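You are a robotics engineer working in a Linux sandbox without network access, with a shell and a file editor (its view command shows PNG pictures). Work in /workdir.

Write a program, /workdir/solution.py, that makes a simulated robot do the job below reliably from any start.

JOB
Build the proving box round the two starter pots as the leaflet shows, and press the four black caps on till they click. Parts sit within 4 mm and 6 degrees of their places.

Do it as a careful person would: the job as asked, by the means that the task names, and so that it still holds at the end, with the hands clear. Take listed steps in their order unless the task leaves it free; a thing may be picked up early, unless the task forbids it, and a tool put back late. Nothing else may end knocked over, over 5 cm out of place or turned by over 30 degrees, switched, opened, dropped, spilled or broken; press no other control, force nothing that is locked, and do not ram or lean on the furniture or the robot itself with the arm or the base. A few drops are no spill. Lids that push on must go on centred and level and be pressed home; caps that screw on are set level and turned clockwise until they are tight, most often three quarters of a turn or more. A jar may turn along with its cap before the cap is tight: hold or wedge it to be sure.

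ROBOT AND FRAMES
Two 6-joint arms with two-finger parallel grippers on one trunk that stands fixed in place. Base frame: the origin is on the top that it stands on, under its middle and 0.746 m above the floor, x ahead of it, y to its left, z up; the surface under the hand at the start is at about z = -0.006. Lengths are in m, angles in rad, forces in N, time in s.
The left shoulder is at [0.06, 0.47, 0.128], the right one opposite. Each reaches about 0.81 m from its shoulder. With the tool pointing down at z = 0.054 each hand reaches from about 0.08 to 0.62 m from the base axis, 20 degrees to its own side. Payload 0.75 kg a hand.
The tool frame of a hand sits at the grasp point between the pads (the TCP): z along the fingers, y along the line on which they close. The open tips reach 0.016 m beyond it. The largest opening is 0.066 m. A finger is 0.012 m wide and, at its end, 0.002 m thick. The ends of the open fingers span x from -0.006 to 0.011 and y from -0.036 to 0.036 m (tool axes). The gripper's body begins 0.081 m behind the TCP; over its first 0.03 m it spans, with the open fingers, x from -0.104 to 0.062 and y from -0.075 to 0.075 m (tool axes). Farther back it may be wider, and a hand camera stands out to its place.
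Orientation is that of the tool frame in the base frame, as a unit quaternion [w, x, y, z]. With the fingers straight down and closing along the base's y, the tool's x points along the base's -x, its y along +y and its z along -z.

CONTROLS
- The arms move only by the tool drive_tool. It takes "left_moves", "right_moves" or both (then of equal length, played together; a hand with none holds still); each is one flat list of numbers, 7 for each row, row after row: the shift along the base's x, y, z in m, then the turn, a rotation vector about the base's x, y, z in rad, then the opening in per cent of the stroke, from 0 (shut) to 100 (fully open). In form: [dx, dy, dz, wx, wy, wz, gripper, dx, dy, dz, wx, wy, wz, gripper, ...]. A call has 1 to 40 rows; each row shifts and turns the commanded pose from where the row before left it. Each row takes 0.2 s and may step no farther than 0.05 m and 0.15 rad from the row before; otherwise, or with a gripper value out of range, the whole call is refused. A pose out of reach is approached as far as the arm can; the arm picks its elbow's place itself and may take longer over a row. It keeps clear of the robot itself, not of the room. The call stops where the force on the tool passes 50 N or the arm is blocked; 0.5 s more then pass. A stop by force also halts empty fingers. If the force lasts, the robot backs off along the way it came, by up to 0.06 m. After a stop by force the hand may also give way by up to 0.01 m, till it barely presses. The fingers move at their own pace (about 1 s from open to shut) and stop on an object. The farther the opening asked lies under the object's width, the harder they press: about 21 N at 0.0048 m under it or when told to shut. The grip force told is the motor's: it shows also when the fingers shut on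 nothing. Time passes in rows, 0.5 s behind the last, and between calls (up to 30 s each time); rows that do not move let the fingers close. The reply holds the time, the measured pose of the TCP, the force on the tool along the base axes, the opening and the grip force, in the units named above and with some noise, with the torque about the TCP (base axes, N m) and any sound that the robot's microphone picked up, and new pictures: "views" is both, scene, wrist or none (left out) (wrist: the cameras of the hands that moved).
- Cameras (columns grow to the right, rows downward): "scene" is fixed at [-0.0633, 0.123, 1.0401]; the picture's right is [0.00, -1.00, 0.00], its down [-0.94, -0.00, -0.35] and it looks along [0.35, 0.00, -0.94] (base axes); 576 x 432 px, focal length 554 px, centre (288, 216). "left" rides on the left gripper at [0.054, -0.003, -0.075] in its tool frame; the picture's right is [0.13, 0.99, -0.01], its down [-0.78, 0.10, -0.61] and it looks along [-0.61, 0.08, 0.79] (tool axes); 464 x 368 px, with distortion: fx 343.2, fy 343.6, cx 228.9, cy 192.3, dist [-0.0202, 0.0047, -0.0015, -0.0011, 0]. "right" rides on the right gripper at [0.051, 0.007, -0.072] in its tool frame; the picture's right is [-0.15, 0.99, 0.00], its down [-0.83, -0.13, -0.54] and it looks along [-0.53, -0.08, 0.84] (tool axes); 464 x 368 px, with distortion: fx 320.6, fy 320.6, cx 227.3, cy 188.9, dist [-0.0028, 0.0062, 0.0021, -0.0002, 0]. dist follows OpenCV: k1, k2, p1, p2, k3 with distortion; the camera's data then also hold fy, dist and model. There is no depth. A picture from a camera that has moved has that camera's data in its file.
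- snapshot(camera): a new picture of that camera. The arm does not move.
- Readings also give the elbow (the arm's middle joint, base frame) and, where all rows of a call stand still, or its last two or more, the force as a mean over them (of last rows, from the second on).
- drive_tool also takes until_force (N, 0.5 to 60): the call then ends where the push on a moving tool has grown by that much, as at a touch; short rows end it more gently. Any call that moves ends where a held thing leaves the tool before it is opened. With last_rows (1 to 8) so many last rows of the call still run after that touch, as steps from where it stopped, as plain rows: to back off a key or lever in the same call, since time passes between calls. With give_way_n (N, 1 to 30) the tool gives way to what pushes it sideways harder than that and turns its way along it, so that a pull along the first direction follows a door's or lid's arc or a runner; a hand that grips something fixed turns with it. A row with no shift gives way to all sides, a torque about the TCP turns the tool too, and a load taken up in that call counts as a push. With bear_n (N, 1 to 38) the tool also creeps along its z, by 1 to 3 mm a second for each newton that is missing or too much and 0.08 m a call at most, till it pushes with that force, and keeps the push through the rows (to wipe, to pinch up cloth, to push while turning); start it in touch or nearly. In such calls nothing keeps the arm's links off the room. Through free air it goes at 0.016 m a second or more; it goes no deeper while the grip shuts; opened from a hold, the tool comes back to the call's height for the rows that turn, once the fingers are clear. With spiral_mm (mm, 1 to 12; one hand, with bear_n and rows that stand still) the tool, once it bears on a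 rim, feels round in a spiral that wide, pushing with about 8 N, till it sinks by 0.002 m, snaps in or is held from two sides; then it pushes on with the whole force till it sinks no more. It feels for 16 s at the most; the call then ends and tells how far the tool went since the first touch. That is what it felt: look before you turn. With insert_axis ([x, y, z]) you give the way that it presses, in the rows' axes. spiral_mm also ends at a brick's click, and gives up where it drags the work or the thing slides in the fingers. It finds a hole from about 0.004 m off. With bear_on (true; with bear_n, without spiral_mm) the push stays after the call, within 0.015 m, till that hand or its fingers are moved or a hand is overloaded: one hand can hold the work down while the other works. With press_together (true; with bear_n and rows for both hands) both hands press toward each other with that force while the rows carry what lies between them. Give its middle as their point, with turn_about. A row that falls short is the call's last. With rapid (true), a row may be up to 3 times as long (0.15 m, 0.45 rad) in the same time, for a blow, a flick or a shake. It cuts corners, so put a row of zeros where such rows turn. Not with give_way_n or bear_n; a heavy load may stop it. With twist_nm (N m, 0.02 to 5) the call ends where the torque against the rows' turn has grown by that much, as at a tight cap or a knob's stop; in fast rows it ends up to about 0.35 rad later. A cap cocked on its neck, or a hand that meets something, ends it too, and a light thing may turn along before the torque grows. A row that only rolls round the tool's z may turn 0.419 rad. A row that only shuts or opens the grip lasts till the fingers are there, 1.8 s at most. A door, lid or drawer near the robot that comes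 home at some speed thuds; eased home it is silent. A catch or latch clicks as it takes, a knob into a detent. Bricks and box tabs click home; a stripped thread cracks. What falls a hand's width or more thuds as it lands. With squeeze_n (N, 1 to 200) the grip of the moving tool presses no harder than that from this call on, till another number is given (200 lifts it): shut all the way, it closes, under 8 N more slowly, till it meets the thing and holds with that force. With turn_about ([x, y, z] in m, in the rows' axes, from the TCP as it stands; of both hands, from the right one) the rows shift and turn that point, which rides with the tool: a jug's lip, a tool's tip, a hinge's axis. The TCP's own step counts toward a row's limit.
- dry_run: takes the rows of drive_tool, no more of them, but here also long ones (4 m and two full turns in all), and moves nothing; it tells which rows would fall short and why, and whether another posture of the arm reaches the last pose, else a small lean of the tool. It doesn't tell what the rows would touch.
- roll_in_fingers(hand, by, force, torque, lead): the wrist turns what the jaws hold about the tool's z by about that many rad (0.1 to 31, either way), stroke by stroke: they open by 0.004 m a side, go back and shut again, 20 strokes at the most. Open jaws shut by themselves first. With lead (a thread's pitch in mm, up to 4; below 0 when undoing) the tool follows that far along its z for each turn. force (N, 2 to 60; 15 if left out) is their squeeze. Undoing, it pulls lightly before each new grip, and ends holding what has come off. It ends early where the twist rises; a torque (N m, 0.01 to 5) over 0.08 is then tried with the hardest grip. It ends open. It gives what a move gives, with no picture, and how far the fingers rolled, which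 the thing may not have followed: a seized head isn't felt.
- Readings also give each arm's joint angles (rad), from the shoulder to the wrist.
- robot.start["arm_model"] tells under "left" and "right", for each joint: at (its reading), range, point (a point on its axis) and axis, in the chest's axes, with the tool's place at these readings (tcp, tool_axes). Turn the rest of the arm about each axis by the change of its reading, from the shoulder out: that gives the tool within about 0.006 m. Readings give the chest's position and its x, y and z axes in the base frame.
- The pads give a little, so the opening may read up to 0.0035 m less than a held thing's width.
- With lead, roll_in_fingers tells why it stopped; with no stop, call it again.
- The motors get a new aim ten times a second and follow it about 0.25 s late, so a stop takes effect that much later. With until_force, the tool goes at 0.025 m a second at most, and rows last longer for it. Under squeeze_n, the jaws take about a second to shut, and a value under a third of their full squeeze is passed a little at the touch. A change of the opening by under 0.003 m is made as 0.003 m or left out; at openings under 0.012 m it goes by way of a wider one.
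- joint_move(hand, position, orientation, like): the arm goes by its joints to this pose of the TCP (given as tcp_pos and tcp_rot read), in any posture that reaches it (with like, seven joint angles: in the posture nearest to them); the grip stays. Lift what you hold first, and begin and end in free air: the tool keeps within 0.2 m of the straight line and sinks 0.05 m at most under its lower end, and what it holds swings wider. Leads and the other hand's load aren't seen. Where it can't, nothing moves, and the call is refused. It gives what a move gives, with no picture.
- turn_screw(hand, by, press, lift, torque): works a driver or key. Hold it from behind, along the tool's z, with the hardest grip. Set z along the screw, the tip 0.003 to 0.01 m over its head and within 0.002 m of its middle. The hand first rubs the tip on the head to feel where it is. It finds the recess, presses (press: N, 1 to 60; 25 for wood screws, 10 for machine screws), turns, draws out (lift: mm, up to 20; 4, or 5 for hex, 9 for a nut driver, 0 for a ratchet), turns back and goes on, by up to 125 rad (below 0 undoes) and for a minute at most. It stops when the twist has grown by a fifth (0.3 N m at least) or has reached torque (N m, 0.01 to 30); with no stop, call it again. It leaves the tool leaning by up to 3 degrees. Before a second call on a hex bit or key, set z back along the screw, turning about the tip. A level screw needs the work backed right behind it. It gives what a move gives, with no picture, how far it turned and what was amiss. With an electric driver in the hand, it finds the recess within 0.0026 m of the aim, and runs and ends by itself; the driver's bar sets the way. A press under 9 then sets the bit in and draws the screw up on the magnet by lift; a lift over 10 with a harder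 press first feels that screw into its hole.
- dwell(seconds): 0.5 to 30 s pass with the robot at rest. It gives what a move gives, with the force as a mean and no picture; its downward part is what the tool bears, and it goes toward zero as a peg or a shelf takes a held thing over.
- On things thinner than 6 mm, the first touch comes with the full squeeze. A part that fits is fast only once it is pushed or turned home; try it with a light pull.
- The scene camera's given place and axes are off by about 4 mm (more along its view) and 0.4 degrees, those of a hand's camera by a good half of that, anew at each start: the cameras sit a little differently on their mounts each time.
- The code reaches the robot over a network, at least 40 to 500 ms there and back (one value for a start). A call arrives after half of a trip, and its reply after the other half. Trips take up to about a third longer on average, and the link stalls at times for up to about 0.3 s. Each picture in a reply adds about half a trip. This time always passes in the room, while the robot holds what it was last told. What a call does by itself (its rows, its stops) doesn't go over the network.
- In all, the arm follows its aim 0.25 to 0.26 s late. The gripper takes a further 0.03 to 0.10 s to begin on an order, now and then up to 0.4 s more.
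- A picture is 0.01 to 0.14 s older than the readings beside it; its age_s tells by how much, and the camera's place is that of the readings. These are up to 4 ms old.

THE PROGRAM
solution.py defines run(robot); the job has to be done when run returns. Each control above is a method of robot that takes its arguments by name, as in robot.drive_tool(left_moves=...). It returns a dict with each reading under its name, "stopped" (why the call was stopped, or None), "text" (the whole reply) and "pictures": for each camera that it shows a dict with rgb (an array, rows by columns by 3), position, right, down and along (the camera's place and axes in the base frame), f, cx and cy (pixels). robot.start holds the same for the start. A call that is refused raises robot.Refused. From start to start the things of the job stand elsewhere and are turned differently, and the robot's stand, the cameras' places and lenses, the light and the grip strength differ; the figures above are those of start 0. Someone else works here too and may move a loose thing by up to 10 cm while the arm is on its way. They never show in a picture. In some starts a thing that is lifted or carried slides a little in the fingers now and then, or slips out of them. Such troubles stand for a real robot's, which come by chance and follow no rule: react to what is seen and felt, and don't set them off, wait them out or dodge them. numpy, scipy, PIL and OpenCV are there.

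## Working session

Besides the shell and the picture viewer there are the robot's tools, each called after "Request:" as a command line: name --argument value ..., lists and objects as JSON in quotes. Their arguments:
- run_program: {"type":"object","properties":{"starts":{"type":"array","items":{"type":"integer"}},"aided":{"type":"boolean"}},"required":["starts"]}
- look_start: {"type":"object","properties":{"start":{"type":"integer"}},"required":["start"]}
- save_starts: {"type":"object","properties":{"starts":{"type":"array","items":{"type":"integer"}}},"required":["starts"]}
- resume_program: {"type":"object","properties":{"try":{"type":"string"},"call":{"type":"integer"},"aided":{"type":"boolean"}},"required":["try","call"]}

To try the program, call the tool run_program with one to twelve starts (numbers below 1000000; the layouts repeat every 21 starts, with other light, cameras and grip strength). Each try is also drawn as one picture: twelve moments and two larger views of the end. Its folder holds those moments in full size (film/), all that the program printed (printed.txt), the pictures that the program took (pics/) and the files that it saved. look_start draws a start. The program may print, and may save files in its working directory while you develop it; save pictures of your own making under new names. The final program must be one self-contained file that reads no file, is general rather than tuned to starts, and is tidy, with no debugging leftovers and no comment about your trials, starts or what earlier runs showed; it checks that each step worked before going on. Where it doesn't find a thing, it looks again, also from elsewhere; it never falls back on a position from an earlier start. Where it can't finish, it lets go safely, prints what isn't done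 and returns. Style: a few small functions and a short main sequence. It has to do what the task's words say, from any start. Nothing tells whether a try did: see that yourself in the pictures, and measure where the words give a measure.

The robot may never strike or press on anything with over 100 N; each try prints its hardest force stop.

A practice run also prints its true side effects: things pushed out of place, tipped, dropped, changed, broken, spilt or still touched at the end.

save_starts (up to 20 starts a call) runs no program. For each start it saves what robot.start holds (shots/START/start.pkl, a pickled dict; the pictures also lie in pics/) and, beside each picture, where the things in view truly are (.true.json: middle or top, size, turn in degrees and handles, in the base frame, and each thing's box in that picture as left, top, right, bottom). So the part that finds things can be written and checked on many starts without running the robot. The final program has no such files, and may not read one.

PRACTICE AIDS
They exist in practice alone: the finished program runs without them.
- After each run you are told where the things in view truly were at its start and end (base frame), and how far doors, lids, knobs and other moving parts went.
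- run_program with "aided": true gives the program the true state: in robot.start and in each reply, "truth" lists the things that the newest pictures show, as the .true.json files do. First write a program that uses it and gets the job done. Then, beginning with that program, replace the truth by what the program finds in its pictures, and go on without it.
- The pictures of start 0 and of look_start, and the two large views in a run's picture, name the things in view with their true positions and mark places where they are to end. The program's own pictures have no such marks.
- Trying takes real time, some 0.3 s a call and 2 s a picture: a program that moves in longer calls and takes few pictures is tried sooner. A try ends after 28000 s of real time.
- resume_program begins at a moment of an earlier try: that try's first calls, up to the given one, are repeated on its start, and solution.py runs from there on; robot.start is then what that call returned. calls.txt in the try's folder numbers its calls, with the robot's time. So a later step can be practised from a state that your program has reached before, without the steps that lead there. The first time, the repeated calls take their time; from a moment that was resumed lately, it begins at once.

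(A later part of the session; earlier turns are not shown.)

```bash
cd /workdir && cat src/h_parts.py src/i_moves.py src/l_survey.py src/m_job.py
```

```text
# ---------------------------------------------------------------- the parts and their seats

def grips(point, width, turns, lean, cost=0.0):
    """Ways to pinch a part at a point (mm): turned about its z, then leaning about the line of closing."""
    return [SimpleNamespace(point=np.array(point) * MM, width=width * MM, cost=cost,
                            axes=rot(EZ * angle * DEG) @ rot(EY * slant * DEG) @ DOWN)
            for angle in turns for slant in np.arange(-lean, lean + 1, 7.5)]


# How many turns about its z leave a part the same, how deep it goes into its seat and
# how exactly it must be held over it (mm), and its grips.
HANDLING = {
    BASE: (2, 0, 1, []),
    LEAFLET: (1, 0, 1, []),
    TUBE: (24, 0, 1, []),
    DISH: (2, 4, (0.7, 0.5), grips((0, 0, 15), 52, [0], 60) + grips((0, 25.2, 14), 1.6, [0, 180], 45, 0.7)
           + grips((49, 0, 14), 1.6, [90, 270], 45, 0.9)),
    SHELF: (2, 4, 0.7, grips((0, 0, 39), 10, [90], 60) + grips((0, 0, 39), 44, [0], 60)),
    RYE: (1, 4, 1, grips((0, 0, 55), 52, range(0, 360, 15), 45)),
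    WHEAT: (1, 4, 1, grips((0, 0, 55), 52, range(0, 360, 15), 45)),
    POST: (1, TENON, 0.6, grips((0, 0, 98), 20, range(0, 360, 90), 75)),
    PANEL: (2, POST_TOP - TENON, (0.9, 0.5), grips((0, 0, 87), 4, [0], 60)),
    PANE: (2, POST_TOP - TENON, (0.9, 0.5), grips((0, 0, 87), 4, [0], 60)),
    LID: (1, PIN_TOP - POST_TOP, 1, grips((0, -16, 22), 12, [0, 180], 60)),
    CAP: (24, PIN_TOP - POST_TOP - LID_TOP, 0.9, grips((0, 0, 11.5), 20, [0], 60)),
    THERMOMETER: (24, 42, 0.9, grips((0, 0, 51), 32, [0], 60) + grips((0, 0, 48), 32, [0], 150)),
}
RACKED = (POST, PANEL, PANE)


class Part(Body):
    """A part of the kit."""

    def __init__(self, world, shape):
        super().__init__(world, [Link(world)], shape, sized=shape is not LEAFLET)
        count, _, leeway, self.grips = HANDLING[shape]
        self.seat = self.origin = None
        self.alike = [turn(EZ * 2 * np.pi * k / count) for k in range(count)]
        sole = shape.corners[shape.corners[:, 2] < shape.low[2] + 0.1 * MM].max(0)
        self.feet = np.array([(-1, -1, 0), (1, -1, 0), (1, 1, 0), (-1, 1, 0)]) * sole
        along, across = np.broadcast_to(leeway, 2)
        self.tolerances = np.array([along, across, 2.5, 25, 25, 50 if count > 2 else along / max(norm(sole), 0.02)]) * MM

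    def hold(self, grip):
        """The pose of the tool in the part's frame."""
        return frame(grip.point * self.scale, grip.axes) @ frame(-PINCH)

    def relabel(self, twist):
        """Takes another frame on the part for its own."""
        link = self.chain[-1]
        link.value = link.value @ twist
        link.derive(adjoint(inverse(twist)) @ link.rows())


class Seat:
    """A place on the base (mm, degrees). It follows its guides: points on the parts in other seats."""

    def __init__(self, base, name, shape, place, angle=0, guides=()):
        self.ground, self.name, self.shape, self.guides, self.part = base, name, shape, guides, None
        self.place, self.axes = np.array(place) * MM, rot(EZ * angle * DEG)
        self.depth, self.fast = HANDLING[shape][1] * MM, False

    @property
    def entry(self):
        return self.depth * self.ground.scale

    @property
    def landmarks(self):
        """The base, and the parts on it that tell best where this seat is."""
        guides, bodies = [seat.part for seat, _ in self.guides], self.ground.world.bodies
        others = [body for body in bodies if body.seat and (body.shape in (POST, LID) or body in guides)]
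        return [self.ground, *others] if self.ground.shape else []

    @property
    def nominal(self):
        return self.ground.pose @ frame(self.place * self.ground.scale, self.axes)

    @property
    def pose(self):
        if not self.guides:
            return self.nominal
        meant = apply(self.ground.pose, [np.array(point) * MM * self.ground.scale for _, point in self.guides])
        found = np.array([apply(seat.part.pose @ inverse(seat.nominal), point)
                          for (seat, _), point in zip(self.guides, meant)])
        middle, levers = meant.mean(0), meant - meant.mean(0)
        twist = np.cross(levers, found - meant)[:, 2].sum() / ((levers ** 2).sum() + 1e-6)
        shift = (found - meant).mean(0) * (1, 1, 0)
        return frame(middle + shift, rot(EZ * twist)) @ frame(-middle) @ self.nominal

    def heights(self, part):
        """How far each of the part's feet is above its place."""
        return (apply(part.pose, part.feet) - apply(self.nominal, part.feet))[:, 2]

    def is_under(self, part):
        """Whether the part is in this seat or straight above it."""
        errors = min((difference(part.pose @ alike, self.nominal) for alike in part.alike), key=lambda step: norm(step[3:]))
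        return norm(errors[:2]) < 3.3 * MM and norm(errors[3:5 if len(part.alike) > 2 else 6]) < 5 * DEG

    def holds(self, part):
        return self.is_under(part) and self.heights(part).max() < 3.4 * MM


def spot(part, pose):
    """A place on the table, as a seat."""
    seat = Seat(part.world.table, "table", part.shape, (pose[:3, 3] - part.world.table.pose[:3, 3]) / MM)
    seat.axes, seat.depth = pose[:3, :3], 15 * MM if part.shape in RACKED else 0
    return seat


def leaflet(base):
    """The seats, in the order in which they are filled."""
    floor, eaves = BOARD + 1.1, BOARD + POST_TOP - TENON
    dish, shelf = Seat(base, "water dish", DISH, (0, 0, floor)), Seat(base, "pot shelf", SHELF, (0, 0, floor))
    pots = [Seat(base, name, shape, (x, 0, floor + SHELF_TOP + 1), 0, [(shelf, (x, 0, floor + SHELF_TOP))])
            for name, shape, x in (("rye pot", RYE, -RING), ("wheat pot", WHEAT, RING))]
    posts = [Seat(base, f"post {k + 1}", POST, (*corner, BOARD - TENON), 90 * k) for k, corner in enumerate(CORNERS)]
    tops = [(post, (*corner, eaves)) for post, corner in zip(posts, CORNERS)]
    panels = [Seat(base, f"{name} end panel", PANEL, (side, 0, BOARD), 90,
                   [(post, (x, 0.85 * y, z)) for post, (x, y, z) in tops if x == side])
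              for name, side in (("left", -85), ("right", 85))]
    panes = [Seat(base, f"{name} pane", PANE, (0, side, BOARD), 0,
                  [(post, (0.91 * x, y, z)) for post, (x, y, z) in tops if y == side])
             for name, side in (("back", 50), ("front", -50))]
    lid = Seat(base, "lid", LID, (0, 0, eaves), 0, tops)
    caps = [Seat(base, f"cap {k + 1}", CAP, (*corner, eaves + LID_TOP), 0, [(posts[k], (*corner, eaves + 15))])
            for k, corner in enumerate(CORNERS)]
    thermometer = Seat(base, "thermometer", THERMOMETER, (*VENT, eaves + LID_TOP - 42), 0, [(lid, (*VENT, eaves))])
    return [dish, shelf, *pots, *posts, *panels, *panes, lid, *caps, thermometer]


# ---------------------------------------------------------------- choosing arms and grips

STANDOFF, LIFT, HOVER, SPARE, RELEASE = 0.05, 0.035, 0.015, 0.016, 0.007
IMPOSSIBLE = 10


def best_posture(room, poses, opening, lift):
    """Of some poses of the tool, the handiest one: its cost and its number."""
    arm, choices = room.arm, []
    for number, pose in enumerate(poses):
        angles = arm.solve(pose) if pose[2, 2] < -0.25 else None
        if angles is not None:
            postures = [angles, arm.solve(backed(pose, STANDOFF)), arm.solve(raised(pose, lift))]
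            if all(item is not None and abs(item - angles).max() < 1 for item in postures):
                elbow, wrist = np.min(postures, axis=0)[[2, 4]]
                cost = 1 + pose[2, 2] + max(1.1 - elbow, 0) ** 2 + max(0.7 - wrist, 0) + 0.1 * angles[3] ** 2
                cost += sum(math.exp(-norm(postures - stop, axis=1).min() / 0.25) for stop in arm.stops)
                choices.append((cost + 0.01 * angles[5] ** 2, number, postures))
    best = (np.inf, 0)
    for cost, number, postures in sorted(choices):
        if cost < best[0]:
            crowding = max(room.crowding(angles, opening) for angles in postures[:2])
            if crowding < 0.8:
                best = min(best, (cost + 2 * crowding ** 2, number))
    return best


def best_release(room, part, hold, seat, width, budget=np.inf):
    """The cost of bringing a part so held into a seat, which way round, and how early it is let go.

    A part that slides deep into its seat may be let go a little early, to keep the hand off the box.
    """
    best, goal = (np.inf, 0, 0), seat.pose
    for early in np.arange(0, min(seat.entry - 0.025, 0.03), 0.007) if seat.entry > 0.03 else [0]:
        if 30 * early < min(budget, best[0]):
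            poses = [raised(goal, early) @ alike @ hold for alike in part.alike]
            cost, number = best_posture(room, poses, width + RELEASE, seat.entry + HOVER - early)
            best = min(best, (cost + 30 * early, number, early))
    return best


def plan_move(part, start, seat):
    """The arm and the grip that best bring the part from start into a seat; its cost is IMPOSSIBLE if none does."""
    best, goal = SimpleNamespace(cost=IMPOSSIBLE, part=part, seat=seat), seat.pose
    lift = part.seat.entry + HOVER if part.seat else LIFT
    for room in [Room(arm, part) for arm in part.world.arms]:
        for grip in sorted(part.grips, key=lambda item: item.cost + 2 * item.axes[2, 2]):
            holds, width = [alike @ part.hold(grip) for alike in part.alike], grip.width * part.scale
            if grip.cost + 2 + sum(min((pose @ hold)[2, 2] for hold in holds) for pose in (start, goal)) < best.cost:
                cost, number = best_posture(room, [start @ hold for hold in holds], min(width + SPARE, STROKE), lift)
                if cost < best.cost:
                    cost += grip.cost + best_release(room, part, holds[0], seat, width, best.cost - cost)[0]
                if cost < best.cost:
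                    best = SimpleNamespace(cost=cost, part=part, seat=seat, arm=room.arm, width=width, hold=holds[number])
    return best


def stopovers(part):
    """Poses in which the part can be set down where it or another part has stood."""
    world = part.world
    places = [(body.origin, body.shape) for body in world.bodies if body.seat and body.origin is not None]
    poses = [pose for pose, shape in places if shape is part.shape]
    lying = Rotation.align_vectors([EZ], [LAID.get(part.shape, [EZ])[0]])[0].as_matrix()
    for (pose, shape), angle in itertools.product([(part.pose, part.shape), *places], range(0, 360, 30)):
        if shape not in RACKED and part.shape not in RACKED:
            axes, there = rot(EZ * angle * DEG) @ lying, apply(pose, shape.corners * world.scale)
            own = part.shape.corners @ axes.T * world.scale
            poses.append(frame((*(there.mean(0) - own.mean(0))[:2], there[:, 2].min() - own[:, 2].min()), axes))
    others = cKDTree(np.vstack([body.cloud() for body in world.bodies if body is not part]))
    return [pose for pose in poses if others.query(apply(pose, part.shape.cloud[::3] * world.scale))[0].min() > 0.015]


def by_way_of_table(part, seat):
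    """The first half of the easiest move with a stopover, or None."""
    best, least = None, IMPOSSIBLE
    for pose in stopovers(part):
        onward = plan_move(part, pose, seat).cost if least > 2 else IMPOSSIBLE
        if onward < least and (plan := plan_move(part, part.pose, spot(part, pose))).cost + onward < least:
            best, least = plan, plan.cost + onward
    return best


def by_moving_up(part, seat, seats):
    """The move by which a twin of the part goes on to the seat and leaves its own one to it, or None."""
    twins = [other.part for other in seats if other.part and plan_move(part, part.pose, other).cost < IMPOSSIBLE]
    return next((plan for twin in twins if (plan := plan_move(twin, twin.pose, seat)).cost < IMPOSSIBLE), None)


def next_move(seats, parts):
    """Shares out the parts among the empty seats and gives the easiest move."""
    plans = [[plan_move(part, part.pose, seat) for part in parts] for seat in seats if not seat.part]
    costs = np.array([[plan.cost for plan in row] for row in plans])
    best = min((plans[row][column] for row, column in zip(*linear_sum_assignment(costs ** 2))), key=lambda plan: plan.cost)
    part, seat = best.part, best.seat
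    if best.cost == IMPOSSIBLE and not (best := by_way_of_table(part, seat) or by_moving_up(part, seat, seats)):
        raise part.world.lose(part, "no grip brings it to its seat")
    return best


# ---------------------------------------------------------------- taking stock

KIT = ((LEAFLET, 1), (LID, 1), (SHELF, 1), (RYE, 1), (WHEAT, 1), (DISH, 1), (PANEL, 2), (POST, 4), (PANE, 2), (CAP, 4),
       (THERMOMETER, 1), (TUBE, 1))


def tour_stops(arm):
    for waist, near, far, way in ((-0.05, 0.17, 0.3, 1), (-0.65, 0.22, 0.38, -1), (-1.3, 0.28, 0.38, 1)):
        outward = frame(arm.shoulder * (1, 1, 0), rot(EZ * np.sign(arm.shoulder[1]) * waist))
        for reach, roll in ((far, -2.2), (far, -0.4), (near, 0.4), (far, 2.2)):
            axes = rot(EZ * (way * roll + RANDOM.uniform(-0.2, 0.2))) @ rot(EY * 0.1) @ DOWN
            if (angles := arm.solve(outward @ frame((reach, 0, ALOFT), axes))) is not None:
                yield angles


def tour(arm):
    """Views of the arm's half of the table, from high up and from several sides."""
    park(arm.other)
    park(arm)
    arm.opening, views = STROKE, []
    with contextlib.suppress(Trouble):
        for stop in tour_stops(arm):
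            arm.follow(joint_path(arm, [arm.posture.angles, stop]))
            views.append(arm.look(lasting=True))
    return views


def views_of(arm, focus, distances, count):
    """Some views of a place, from wherever the arm can get."""
    park(arm.other)
    return [arm.look(lasting=True) for _ in range(count) if reach_any(arm, viewpoints(arm, focus, distances, (5, 50)))]


def find_base(studies, base):
    """Finds the base, its front toward the robot; its edges also tell the arms' errors."""
    views, world = [study.view for study in studies], base.world
    guesses = [(*guess, study.view) for study in studies for guess in likely_poses([study], base, (EZ,))[:1]]
    for _, pose, view in sorted(guesses, key=lambda guess: -guess[0])[:5]:
        base.put(frame((*pose[:2, 3], world.table.pose[2, 3]), rot(EZ * (heading(pose) % np.pi - np.pi))), world.table)
        base.loosen((25, 25, 0), (0, 0, 4))
        if fit([view], [base], 0.6).good:
            for other in clearest([item for item in views if item is not view], base, len(views), 40):
                fit([other], [base], 0.6)
            return world.bodies.append(base)
    raise Trouble("the base is not to be seen")


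def survey(base):
    """Looks all over the table and at the base."""
    world = base.world
    views = [view for arm in world.arms for view in tour(arm)]
    if base not in world.bodies:
        find_base(studied(views), base)
    for arm in world.arms[::-1]:
        for view in views_of(arm, base.middle, (0.42, 0.55), 3):
            fit([view], [base], 0.6)
            fit([view], view.fingers)
            views.append(view)
    return studied(views)


def map_room(studies, base):
    """Frees the room near the kit through which bare table, mats or known parts are seen."""
    kit, votes = [body for body in base.world.bodies if body.shape is not LEAFLET], np.full(CELLS.shape[:3], 0.7)
    for study in studies:
        study.hide([], 0)
        numbers, shown = study.look_up(CELLS)
        votes += shown * np.where(study.view.covered(kit, 15).ravel(), -0.6, np.where(study.bare, -1.3, 1))[numbers]
    evidence = np.cumsum(np.clip(votes, -3, 2) * np.exp(-CELLS[..., 2] / 0.06), 2)
    heights = np.uint8((evidence.argmax(2) + 1) * (evidence.max(2) > 0))
    heights = cv2.dilate(cv2.medianBlur(heights, 3), np.ones((3, 3), np.uint8))
    apart = cKDTree(np.vstack([body.cloud()[::5, :2] for body in kit])).query(CELLS[:, :, :1, :2])[0]
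    free = (np.arange(CELLS.shape[2]) >= heights[..., None]) & (apart < 0.2) | (apart < 0.04)
    base.world.room = room_round(free & (apply(inverse(base.pose), CELLS)[..., 1] < 0.33))


def take_stock(base):
    studies = survey(base)
    for shape, count in KIT:
        find(studies, shape, count)
    map_room(studies, base)
    return True


def look_again(base, shape, count):
    """Looks for missing parts: round the place where one was lost, else all over the table."""
    world = base.world
    focus, world.lost, studies = world.lost, None, []
    if focus is not None and base in world.bodies:
        nearest = min(world.arms, key=lambda arm: norm(arm.shoulder - focus))
        studies = studied(views_of(nearest, focus, (0.33, 0.48), 5))
    studies = studies or survey(base)
    if count and not find(studies, shape, count):
        find(studies, shape, count, fallen=True)


# ---------------------------------------------------------------- the job

def persist(tries, step, *arguments):
    """Repeats a step, whatever trouble it meets, till it tells that it is done."""
    reason = "it does not sit as it should"
    for _ in range(tries):
        try:
            if step(*arguments):
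                return
        except Trouble as trouble:
            reason = str(trouble)
    raise Trouble(reason)


def unfinished(seats):
    """Notes which parts of a step are seen to sit well, and gives the seats and the parts that are left."""
    loose = [body for body in seats[0].ground.world.bodies if body.shape is seats[0].shape and not body.seat]
    for seat, part in itertools.product(seats, loose):
        if not seat.part and seat.holds(part):
            part.attach(seat.ground)
            part.relabel(min(part.alike, key=lambda alike: norm(difference(part.pose @ alike, seat.nominal))))
            seat.part, part.seat = part, seat
    return [seat for seat in seats if not seat.part], [part for part in loose if not part.seat]


def fill(seats):
    """Seats one more part of a step of the leaflet, and tells whether the step is done."""
    base, (empty, loose) = seats[0].ground, unfinished(seats)
    if len(loose) < len(empty) or base not in base.world.bodies:
        look_again(base, seats[0].shape, len(empty) - len(loose))
        empty, loose = unfinished(seats)
    if empty and not loose:
        raise Trouble("it is not to be seen")
    if empty:
        plan = next_move(seats, loose)
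        part, seat = plan.part, plan.seat
        move(plan)
        if seat in seats and seat.is_under(part) and not seat.holds(part) and seat.heights(part).max() < seat.entry:
            push_home(part, seat, 9)
    return not unfinished(seats)[0]


def press_caps(seats):
    """Presses on each cap that has not clicked yet, and tells whether all have. A cap that comes off again pops."""
    world = seats[0].ground.world
    if world.clicks < sum(seat.fast for seat in seats):
        for seat in seats:
            seat.fast = False
    for seat in RANDOM.permutation(seats):
        if not seat.fast and (clicks := world.clicks) < len(seats):
            push_home(seat.part, seat, 45)
            seat.fast = world.clicks > clicks
    for seat in seats:
        seat.fast |= world.clicks >= len(seats)
    return world.clicks >= len(seats)


def withdraw(arm):
    if arm.held:
        set_down(arm)
    park(arm)
    return True


def build(base, seats):
    """Takes stock, then follows the leaflet step by step."""
    for arm in base.world.arms:
        fit([arm.view], arm.view.fingers)
    persist(4, take_stock, base)
    for shape, step in itertools.groupby(seats, lambda seat: seat.shape):
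        step, base.world.clicks = list(step), 0
        persist(len(step) + 7, fill, step)
        if shape is CAP:
            persist(6, press_caps, step)


def run(robot):
    world = World()
    arms, base = [Arm(robot, world, name) for name in ("left", "right")], Part(world, BASE)
    seats = leaflet(base)
    try:
        build(base, seats)
        print("The box is built and its four caps are pressed on.")
    except (Trouble, robot.Refused) as trouble:
        undone = [seat.name for seat in seats if not seat.part or seat.shape is CAP and not seat.fast]
        print(f"Not done: {', '.join(undone)}. The first of these failed because {trouble}.")
    for arm in arms + arms[:1]:
        with contextlib.suppress(Trouble, robot.Refused):
            persist(2, withdraw, arm)
```

```bash
cd /workdir && cat src/j_handle.py src/z_dev.py
```

```text
# ---------------------------------------------------------------- keeping track

def track(views, body, shift, twist, about=None, factors=(1,), riders=()):
    """Fits a body that may have moved a little since it was last seen, or, if that fits clearly better, more."""
    world, needed = body.world, 0.3 if body.shape is PANE else 0.45
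    best = before = world.remember()
    for factor in factors:
        if needed + 0.003 * factor < 0.82:
            body.loosen(factor * np.array(shift), factor * np.array(twist), about)
            result = fit(views, [body, *riders], needed + 0.003 * factor)
            if result.good:
                best, needed = world.remember(), result.support + 0.025 + 2.5 / result.amount
            world.recall(before)
    world.recall(best)
    return best is not before


def track_seat(views, seat):
    if seat.landmarks:
        base, *riders = seat.landmarks
        for rider in riders:
            rider.loosen((0.08, 0.08, 0.02), (0.04, 0.04, 0.3 if rider.shape is POST else 0.04))
        found = track(views, base, (0.1, 0.1, 0), (0, 0, 0.05), None, (1, 15, 50), riders)
        if not found and not riders and clearest(views, base, 1, 80):
            raise base.world.lose(base, "the base is not where it was")


def track_held(views, arm, factors=(1, 4, 12)):
    return track(views, arm.held, (0.4, 0.05, 0.4), (0.1, 0.7, 0.1), arm.hand.pose @ frame(PINCH), factors)


def still_there(views, part):
    found = track(views, part, 0.3, 0.3, frame(part.middle), (1, 8))
    return found and (part.shape is PANE or colour_match(views, part) > 0.15)


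def observe(arm, seat):
    """Looks at the held part and its seat with both hands' cameras."""
    views = [arm.look(), arm.other.look()]
    track_seat(views, seat)
    return track_held(views, arm)


def observe_anew(arm, seat):
    """Looks at the held part and its seat from another side."""
    views = [arm.other.look()] if watch(arm.other, arm.held, seat) else [arm.look()]
    track_seat(views, seat)
    return track_held(views, arm, (0.2, 4, 12))


# ---------------------------------------------------------------- handling parts

ROUGHLY, CLOSELY, FINELY = np.array([[3, 3, 8, 60, 60, 60], [1.6, 1.6, 3, 50, 50, 50], [0.9, 0.9, 3, 25, 25, 80]]) * MM


def approach(plan):
    """Brings the open hand near its grip and makes sure that the part is still there."""
    arm, part = plan.arm, plan.part
    park(arm.other)
    arm.opening = STROKE
    travel(arm, arm.solve(backed(part.pose @ plan.hold, STANDOFF)))
    views = [arm.look()]
    if not still_there(views, part):
        views = views_of(arm, part.middle, (0.2, 0.32), 3)
        if not (views and still_there(views, part)):
            raise part.world.lose(part, "it is not where it was")
        travel(arm, arm.solve(backed(part.pose @ plan.hold, STANDOFF)))
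    if part.shape is POST and face_grooves(views, part):
        raise Trouble("its grooves face another way")


def pick(plan):
    arm, part = plan.arm, plan.part
    approach(plan)
    goal, part.origin = part.pose @ plan.hold, part.origin if part.seat else part.pose
    arm.opening = min(plan.width + SPARE, STROKE)
    for pose, tolerances in ((backed(goal, 0.03), ROUGHLY), (goal, CLOSELY)):
        arm.glide(pose)
        arm.settle_at(pose, PINCH, tolerances)
    miss = (apply(inverse(arm.hand.pose) @ goal, PINCH) - PINCH) * (1, 0, 1)
    arm.open_to(0)
    if not 0.9 * plan.width - 2.6 * MM < arm.gap < plan.width + 3 * MM:
        arm.open_to(plan.width + SPARE)
        arm.glide(backed(goal, STANDOFF))
        raise part.world.lose(part, "the fingers missed it")
    part.put(arm.hand.pose @ frame(miss) @ inverse(plan.hold), arm.hand)
    part.loosen((1, 0.4, 1), (1.5, 2, 1.5), arm.hand.pose @ frame(PINCH))
    part.loosen((3 * part.shape.thin, 0, 0), 0, part.pose)
    arm.held = part


def lift_clear(arm):
    """Lifts the held part straight up till it is clear of its seat and its neighbours."""
    part, things = arm.held, Room(arm).things
    if seat := part.seat:
        seat.part = part.seat = None
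        arm.glide(raised(arm.hand.pose, seat.entry), 6 * MM, free=False)
    heights = np.arange(LIFT if part.pose[2, 3] < 0.1 else HOVER, 0.125, 0.01)
    gaps = (things.query(part.cloud() + (height - 8 * MM) * EZ, distance_upper_bound=5 * MM)[0].min() for height in heights)
    arm.glide(raised(arm.hand.pose, next((height for height, gap in zip(heights, gaps) if gap == np.inf), heights[0])))
    track_held([arm.look()], arm)


def carry_to(arm, seat, height):
    """The pose of the tool that puts the held part so high over its seat."""
    return raised(seat.pose, height) @ inverse(arm.held.pose) @ arm.hand.pose


def bring_over(arm, seat):
    """Carries the held part over its seat, and gives the height at which it has to be let go."""
    part = arm.held
    cost, number, early = best_release(Room(arm, part), part, inverse(part.pose) @ arm.hand.pose, seat, arm.gap)
    if cost == np.inf:
        raise Trouble("it sits badly in the fingers")
    part.relabel(inverse(part.alike[number]))
    park(arm.other)
    travel(arm, arm.solve(carry_to(arm, seat, seat.entry + HOVER)))
    down = carry_to(arm, seat, early)
    arm.intent = [angles for angles in (arm.solve(down), arm.solve(backed(down, STANDOFF))) if angles is not None]
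    watch(arm.other, part, seat)
    observe(arm, seat)
    return early


def line_up(arm, seat, failures):
    """Holds the part just above the mouth of its seat and looks till both are known well enough."""
    part = arm.held
    arm.glide(carry_to(arm, seat, seat.entry + 5 * MM))
    seen = observe(arm, seat)
    for looks in range(3):
        if not seen or looks < min(failures, 1) or looks < 2 and doubt(part, seat) > 0.65 * part.tolerances[0]:
            seen = observe_anew(arm, seat) or seen
    if not seen:
        raise Trouble("it is not to be seen in the hand")


def enter(arm, seat, failures):
    """Dips the held part into the mouth of its seat, and tells whether all its feet went in."""
    part = arm.held
    line_up(arm, seat, failures)
    aside = frame((*RANDOM.standard_normal(2) * 0.3 * MM * min(max(failures - 1, 0), 3), 0))
    foot = (inverse(arm.hand.pose) @ part.pose)[:3, 3]
    arm.settle_at(aside @ carry_to(arm, seat, seat.entry), foot, part.tolerances, 4.5 * MM, 20, heading(seat.pose))
    arm.dip(seat.heights(part).mean() - seat.entry + 4 * MM, foot, min(seat.entry, 7 * MM))
    if seat.entry < 5 * MM:
        return seat.heights(part).mean() < 2 * MM or norm(difference(part.pose, seat.pose)[:2]) < MM
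    observe(arm, seat)
    return seat.heights(part).max() < seat.entry - 4 * MM and norm(difference(part.pose, seat.pose)[:2]) < 3 * MM


def lower(arm, seat, goal):
    """Slides the part down its seat in short stages; where it sticks, the hand eases off and lines it up anew."""
    part, jams = arm.held, 0
    while jams < 4:
        before = seat.heights(part).mean()
        stage = max(before - 14 * MM, goal)
        arm.glide(carry_to(arm, seat, stage), 8 * MM, free=False)
        height = seat.heights(part).mean()
        if stage == goal and height < max(goal, 0) + 3 * MM:
            return
        if height > (before + stage) / 2:
            jams += 1
            arm.glide(carry_to(arm, seat, height + 2 * MM), free=False)
            observe(arm, seat)
    if height > max(goal + 6 * MM, 0.4 * seat.entry):
        raise Trouble("it jams in its seat")


def release(arm, ground):
    part, arm.held, arm.intent = arm.held, None, []
    part.attach(ground)
    arm.send([arm.aim_for(arm.posture.readings)])
    arm.open_to(arm.gap + RELEASE + 2 * MM)
    arm.glide(backed(arm.hand.pose, STANDOFF))


def inspect(arm, part, seat):
    """Finds out where a part has come to rest in its seat. A sheet that slid down its grooves is still in them."""
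    fall, thin, seen = max(seat.heights(part).mean(), 0), part.shape.thin, False
    part.put(raised(seat.pose, fall / 5), seat.ground)
    part.loosen((0.6, 0.6, 1 + 0.4 * fall / MM), 0.3 if thin else (0.7, 0.7, 1.5))
    for looks in range(3):
        views = [arm.other.look()] if looks and watch(arm.other, part, seat) else [arm.look(), arm.other.look()]
        track_seat(views, seat)
        seen = track(views, part, 1, 1, factors=(0,) if thin and seat.guides else (0, 3)) or seen
        if seen and doubt(part, seat) < 0.8 * MM and (looks or seat.holds(part)):
            break
    if not seen and not thin:
        raise part.world.lose(part, "it is not where it was let go")


def place(arm, seat):
    """Puts the held part into a seat and lets go."""
    lift_clear(arm)
    early = bring_over(arm, seat)
    if not any(enter(arm, seat, failures) for failures in range(8)):
        raise Trouble("it does not go in")
    lower(arm, seat, early or -2 * MM)
    release(arm, seat.ground)


def move(plan):
    """Picks a part up and seats it. If that fails twice, the part is put back."""
    arm, part, clicks = plan.arm, plan.part, plan.part.world.clicks
    pick(plan)
    for seat in [plan.seat] * 2 + [spot(part, part.origin)] * 2:
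        try:
            place(arm, seat)
            seat.fast = part.world.clicks > clicks
            return inspect(arm, part, seat)
        except Trouble:
            if not arm.held:
                raise
    set_down(arm)
    raise part.world.lose(part, "it could not be seated")


def set_down(arm):
    """Lowers the held part till something bears it, and lets go."""
    with contextlib.suppress(Trouble):
        height = np.inf
        while arm.hand.pose[2, 3] < height - 4 * MM:
            height = arm.hand.pose[2, 3]
            arm.glide(raised(arm.hand.pose, -12 * MM), free=False)
    if arm.held:
        release(arm, arm.world.table)


def touch(arm, target, point):
    """Brings a point of the hand down on a target."""
    goal = target @ frame(-point)
    arm.glide(raised(goal, 5 * MM))
    arm.settle_at(goal, point, FINELY, 5 * MM, 12)
    arm.dip(apply(arm.hand.pose, point)[2] - target[2, 3] + 2.5 * MM, point)


def lowest_tip(axes):
    """The point with which the shut fingertips, held this way, meet a level face."""
    return TIP - np.clip(axes[2, 0] / 0.08, -1, 1) * 4.6 * MM * EX


def push_home(part, seat, hardest):
    """Bears on the middle of a part's top with the shut fingertips, harder and harder till it clicks."""
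    corners = part.shape.corners
    top = corners[corners[:, 2] > part.shape.high[2] - 0.1 * MM].mean(0) * part.scale
    poses = [frame(apply(part.pose, top), grip.axes) @ frame(-lowest_tip(grip.axes))
             for grip in grips((0, 0, 0), 0, range(0, 360, 30), 45)]
    choices = [(*best_posture(Room(arm, part), poses, 0, HOVER), arm) for arm in part.world.arms]
    cost, number, arm = min(choices, key=lambda choice: choice[0])
    if cost == np.inf:
        raise Trouble("its top is out of reach")
    axes = poses[number][:3, :3]
    park(arm.other)
    arm.opening = 0
    travel(arm, arm.solve(raised(poses[number], HOVER)))
    arm.intent = [arm.solve(backed(poses[number], STANDOFF))]
    watch(arm.other, part, seat)
    views = [arm.look(), arm.other.look()]
    track_seat(views, seat)
    track(views, part, 0.3, 0.3)
    touch(arm, frame(apply(part.pose, top), axes), lowest_tip(axes))
    arm.bear(hardest, lowest_tip(axes))
    arm.glide(backed(poses[number], STANDOFF))
    inspect(arm, part, seat)


import pickle, time, sys, traceback
SHAPES = {k: v for k, v in list(globals().items()) if isinstance(v, Shape)}
SHAPES.update({'F%d' % k: v for k, v in FINGERS.items()}); SHAPES.update({'L%d' % k: v for k, v in LIMBS.items()})
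NAME = {id(v): k for k, v in SHAPES.items()}
DEV = SimpleNamespace(calls=0, fits=0, log=None, time=0, dump=True, imgs=0, res=[], last={}, world=None, seats=None)
np.set_printoptions(precision=1, suppress=True, linewidth=200)
def fmt(a): return '[' + ' '.join('%.1f' % x for x in a) + ']' if isinstance(a, np.ndarray) else '%.2f' % a if isinstance(a, float) else str(a)
def log(*a):
    if DEV.log: print('[%d %.0fs cpu%.0f]' % (DEV.calls, DEV.time, time.process_time()), *map(fmt, a), file=DEV.log, flush=True)
class Spy:
    def __init__(s, robot):
        s.robot, s.start, s.Refused = robot, robot.start, robot.Refused
        DEV.log = open('dev.txt', 'w'); s.f = open('calls.pkl', 'wb'); pickle.dump(('start', {}, robot.start), s.f); os.makedirs('fits', exist_ok=True)
    def __getattr__(s, name):
        def call(**kw):
            r = getattr(s.robot, name)(**kw); DEV.calls += 1; DEV.time = r.get('time', 0); DEV.last = r
            pickle.dump((name, kw, dict(r, pictures={})), s.f); s.f.flush()
            for l in r['text'].split('\n'):
                if l and not l.startswith(('left', 'right', 'chest', 'time', 'truth')) and (not r.get('pictures') or 'heard' in l): log('TEXT', l[:200])
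            return r
        return call
class Dump(pickle.Pickler):
    def persistent_id(s, o):
        if isinstance(o, Shape): return ('shape', NAME[id(o)])
        if isinstance(o, Spy): return ('none',)
        if isinstance(o, type) and o.__name__ in globals() and o.__module__ == Shape.__module__: return ('class', o.__name__)
        if isinstance(o, list):
            for k, v in HANDLING.items():
                if o is v[3]: return ('grips', NAME[id(k)])
        if isinstance(o, np.ndarray) and o.size > 20000:
            w = DEV.world
            if o is w.covariance:
                live = [w.size] + [x for a in w.arms for x in (a.errors, a.slack, a.mount)] + [x for b in w.bodies + s.extra for x in b.chain if hasattr(x, 'slot')]
                i = np.unique(np.concatenate([np.arange(len(o))[x.slot] for x in live]))
                return ('cov', len(o), i.tolist(), o[np.ix_(i, i)].tobytes())
            if o is w.room: return ('room',)
            if o.dtype == np.uint8 and o.ndim == 3:
                n = hash(o[::9, ::9].tobytes()); f = 'fits/i%d.png' % n
                if not os.path.exists(f): cv2.imwrite(f, o, (cv2.IMWRITE_PNG_COMPRESSION, 0))
                return ('img', n)
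            return ('none',)
def dump(name, obj, extra=()):
    if DEV.log and DEV.dump: d = Dump(open('fits/%s.pkl' % name, 'wb')); d.extra = list(extra); d.dump(obj)
def wrap(owner, name, before=None, after=None):
    f = getattr(owner, name) if owner else globals()[name]
    def g(*a, **k):
        x = before(*a, **k) if before else None
        r = f(*a, **k)
        if after: after(r, x, *a, **k)
        return r
    g.raw = f; setattr(owner, name, g) if owner else globals().__setitem__(name, g)
def nm(b): return NAME[id(b.shape)]
def rel(part, seat):
    d = difference(part.pose, seat.pose); R = seat.ground.pose[:3, :3]
    return fmt(d[:3] @ R / MM) + fmt(d[3:] @ R / DEG)
def force(arm): return 'F' + fmt(np.array(DEV.last.get(arm.name + '_ft_force', [0]))) + ' g%.1f' % (arm.gap / MM)
def _t0(views, body, *a, **k):
    DEV.fits += 1; DEV.res = []
    dump(DEV.fits, (views, body, a, k), [*views, body])
    return body.pose
def _t1(r, x, views, body, *a, **k):
    d = difference(body.pose, x)
    log('  fit#%d' % DEV.fits, nm(body) + ('*' if body.seat or body.shape is BASE else ''), ''.join(v.arm.name[0] for v in views), 'ok' if r else 'BAD', ' '.join('%d/%d/%.0f%s' % (100 * q.support, q.amount, q.surprise, '+' * int(q.good)) for q in DEV.res), d[:3] / MM, d[3:] / DEG)
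wrap(None, 'fit', None, lambda r, x, *a, **k: DEV.res.append(r))
wrap(None, 'track', _t0, _t1)
_e = lambda s, goal, point, *a: (apply(s.hand.pose, point) - apply(goal, point)) / MM
wrap(Arm, 'settle_at', lambda *a: (DEV.calls, _e(*a)), lambda r, x, *a: log('  settle', x[1], '->', _e(*a), DEV.calls - x[0]))
wrap(Arm, 'bear', None, lambda r, x, s, *f: log('  bear', *DEV.bear))
wrap(Arm, 'bear', lambda s, f, pt: vars(DEV).update(bear=['lean%.0f' % (math.acos(-s.hand.pose[2, 2]) / DEG), (apply(s.hand.pose, pt) - apply(DEV.part.pose, DEV.part.shape.high * EZ * DEV.part.scale)) / MM], tip=apply(s.hand.pose, TIP)))
wrap(Arm, 'send', None, lambda r, x, s, *a, **k: sys._getframe(2).f_code.co_name == 'bear' and DEV.bear.append('%.0f:%.1f' % (r[s.name + '_ft_force'][2], norm((apply(s.hand.pose, TIP) - DEV.tip)[:2]) / MM)))
wrap(Arm, 'dip', lambda s, *a: s.held and log('  hover', rel(s.held, DEV.seat)), lambda r, x, s, *a: s.held and log('  dipped', rel(s.held, DEV.seat), force(s)))
wrap(Arm, 'glide', None, lambda r, x, s, *a, free=True: s.held and not free and log('  slid', rel(s.held, DEV.seat), force(s)))
Trouble.__init__ = lambda s, *a: log('TROUBLE', *a, '@', '<'.join(f.name for f in traceback.extract_stack()[-2:-9:-1] if f.name != 'g'))
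wrap(None, 'move', lambda p: log('PLAN', p.seat.name, p.arm.name, p.cost, 'lean %.0f' % (math.acos(-p.hold[2, 2] * .99999) / DEG), p.part.pose[:3, 3] / MM))
wrap(None, 'fill', lambda seats: dump('fill%d' % DEV.calls, (DEV.seats, seats)))
wrap(None, 'pick', None, lambda r, x, p: log('  picked gap %.1f of %.1f' % (p.arm.gap / MM, p.width / MM)))
wrap(None, 'place', lambda arm, seat: setattr(DEV, 'seat', seat))
wrap(None, 'bring_over', None, lambda r, x, arm, seat: log('  over', seat.name, 'early %.0f' % (r / MM)))
wrap(None, 'watch', None, lambda r, x, arm, part, seat: log('  watch', r, (apply(inverse(seat.ground.pose), (arm.hand.pose @ arm.mount.value)[:3, 3]) / MM).round().astype(int).tolist(), 'doubt', doubt(part, seat) / MM))
wrap(None, 'line_up', None, lambda r, x, arm, seat, n: log('  lined doubt', doubt(arm.held, seat) / MM))
wrap(None, 'enter', None, lambda r, x, arm, seat, n: log('  entered' if r else '  MISSED', rel(arm.held, seat)))
wrap(None, 'inspect', None, lambda r, x, arm, part, seat: log('FINAL', seat.name, 'ok' if seat.holds(part) else 'OFF', rel(part, seat), 'doubt', doubt(part, seat) / MM))
wrap(None, 'push_home', lambda part, seat, f: (setattr(DEV, 'part', part), log('PUSH', seat.name)))
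wrap(None, 'colour_match', None, lambda r, x, v, p: sys._getframe(2).f_code.co_name == 'still_there' and log('  colour', r))
wrap(None, 'best_way', None, lambda r, x, *a: DEV.ways.append(int(100 * r.score)))
wrap(None, 'find', lambda *a, **k: setattr(DEV, 'ways', []), lambda r, x, s, shape, n, **k: log('FOUND' if len(r) == n else 'NOTFOUND', NAME[id(shape)], k or '', sorted(DEV.ways)[::-1], *[fmt(p.middle / MM) + 't%.0f' % (math.acos(p.pose[2, 2] * .99999) / DEG) for p in r]))
wrap(None, 'map_room', None, lambda r, x, s, b: (DEV.log and np.save('fits/room.npy', np.float32(b.world.room)), log('BASE', b.pose[:3, 3] / MM, heading(b.pose) / DEG, '%.3f' % b.scale)))
wrap(None, 'studied', lambda V: dump('views%d' % DEV.calls, (V, DEV.seats), V))
wrap(None, 'leaflet', None, lambda r, x, b: vars(DEV).update(world=b.world, seats=r))
def why(room, angles, gap, ignore=None, extra=0):
    a = room.arm; p, wd = arm_cloud(a, angles, gap); T = tool_pose(a.shoulder, angles)
    p = np.vstack([p, apply(T, room.load)]); wd = np.r_[wd, np.full(len(room.load), .005)] + extra
    d = np.array([room.things.query(p)[0] - .0015, room.other.query(p)[0] - .025, .7 * (p[:, 2] - room.floor) + .002]) / wd
    k, i = np.unravel_index(d.argmin(), d.shape)
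    who = NAME.get(id(min([b for b in a.world.bodies if b not in (ignore, a.held)], key=lambda b: norm(b.cloud() - p[i], axis=1).min()).shape)) if k == 0 else ('', 'arm', 'floor')[k]
    return '%.2f %s %s' % (1 - d.min(), who, (apply(inverse(T), p[i]) / MM).round().astype(int).tolist())
_run = run
def run(robot):
    try: _run(Spy(robot)); log('END', [s.name for s in DEV.seats if not s.part or s.shape is CAP and not s.fast]); dump('end', (DEV.seats, []))
    except Exception: log(traceback.format_exc()); print(traceback.format_exc()[-600:])
```

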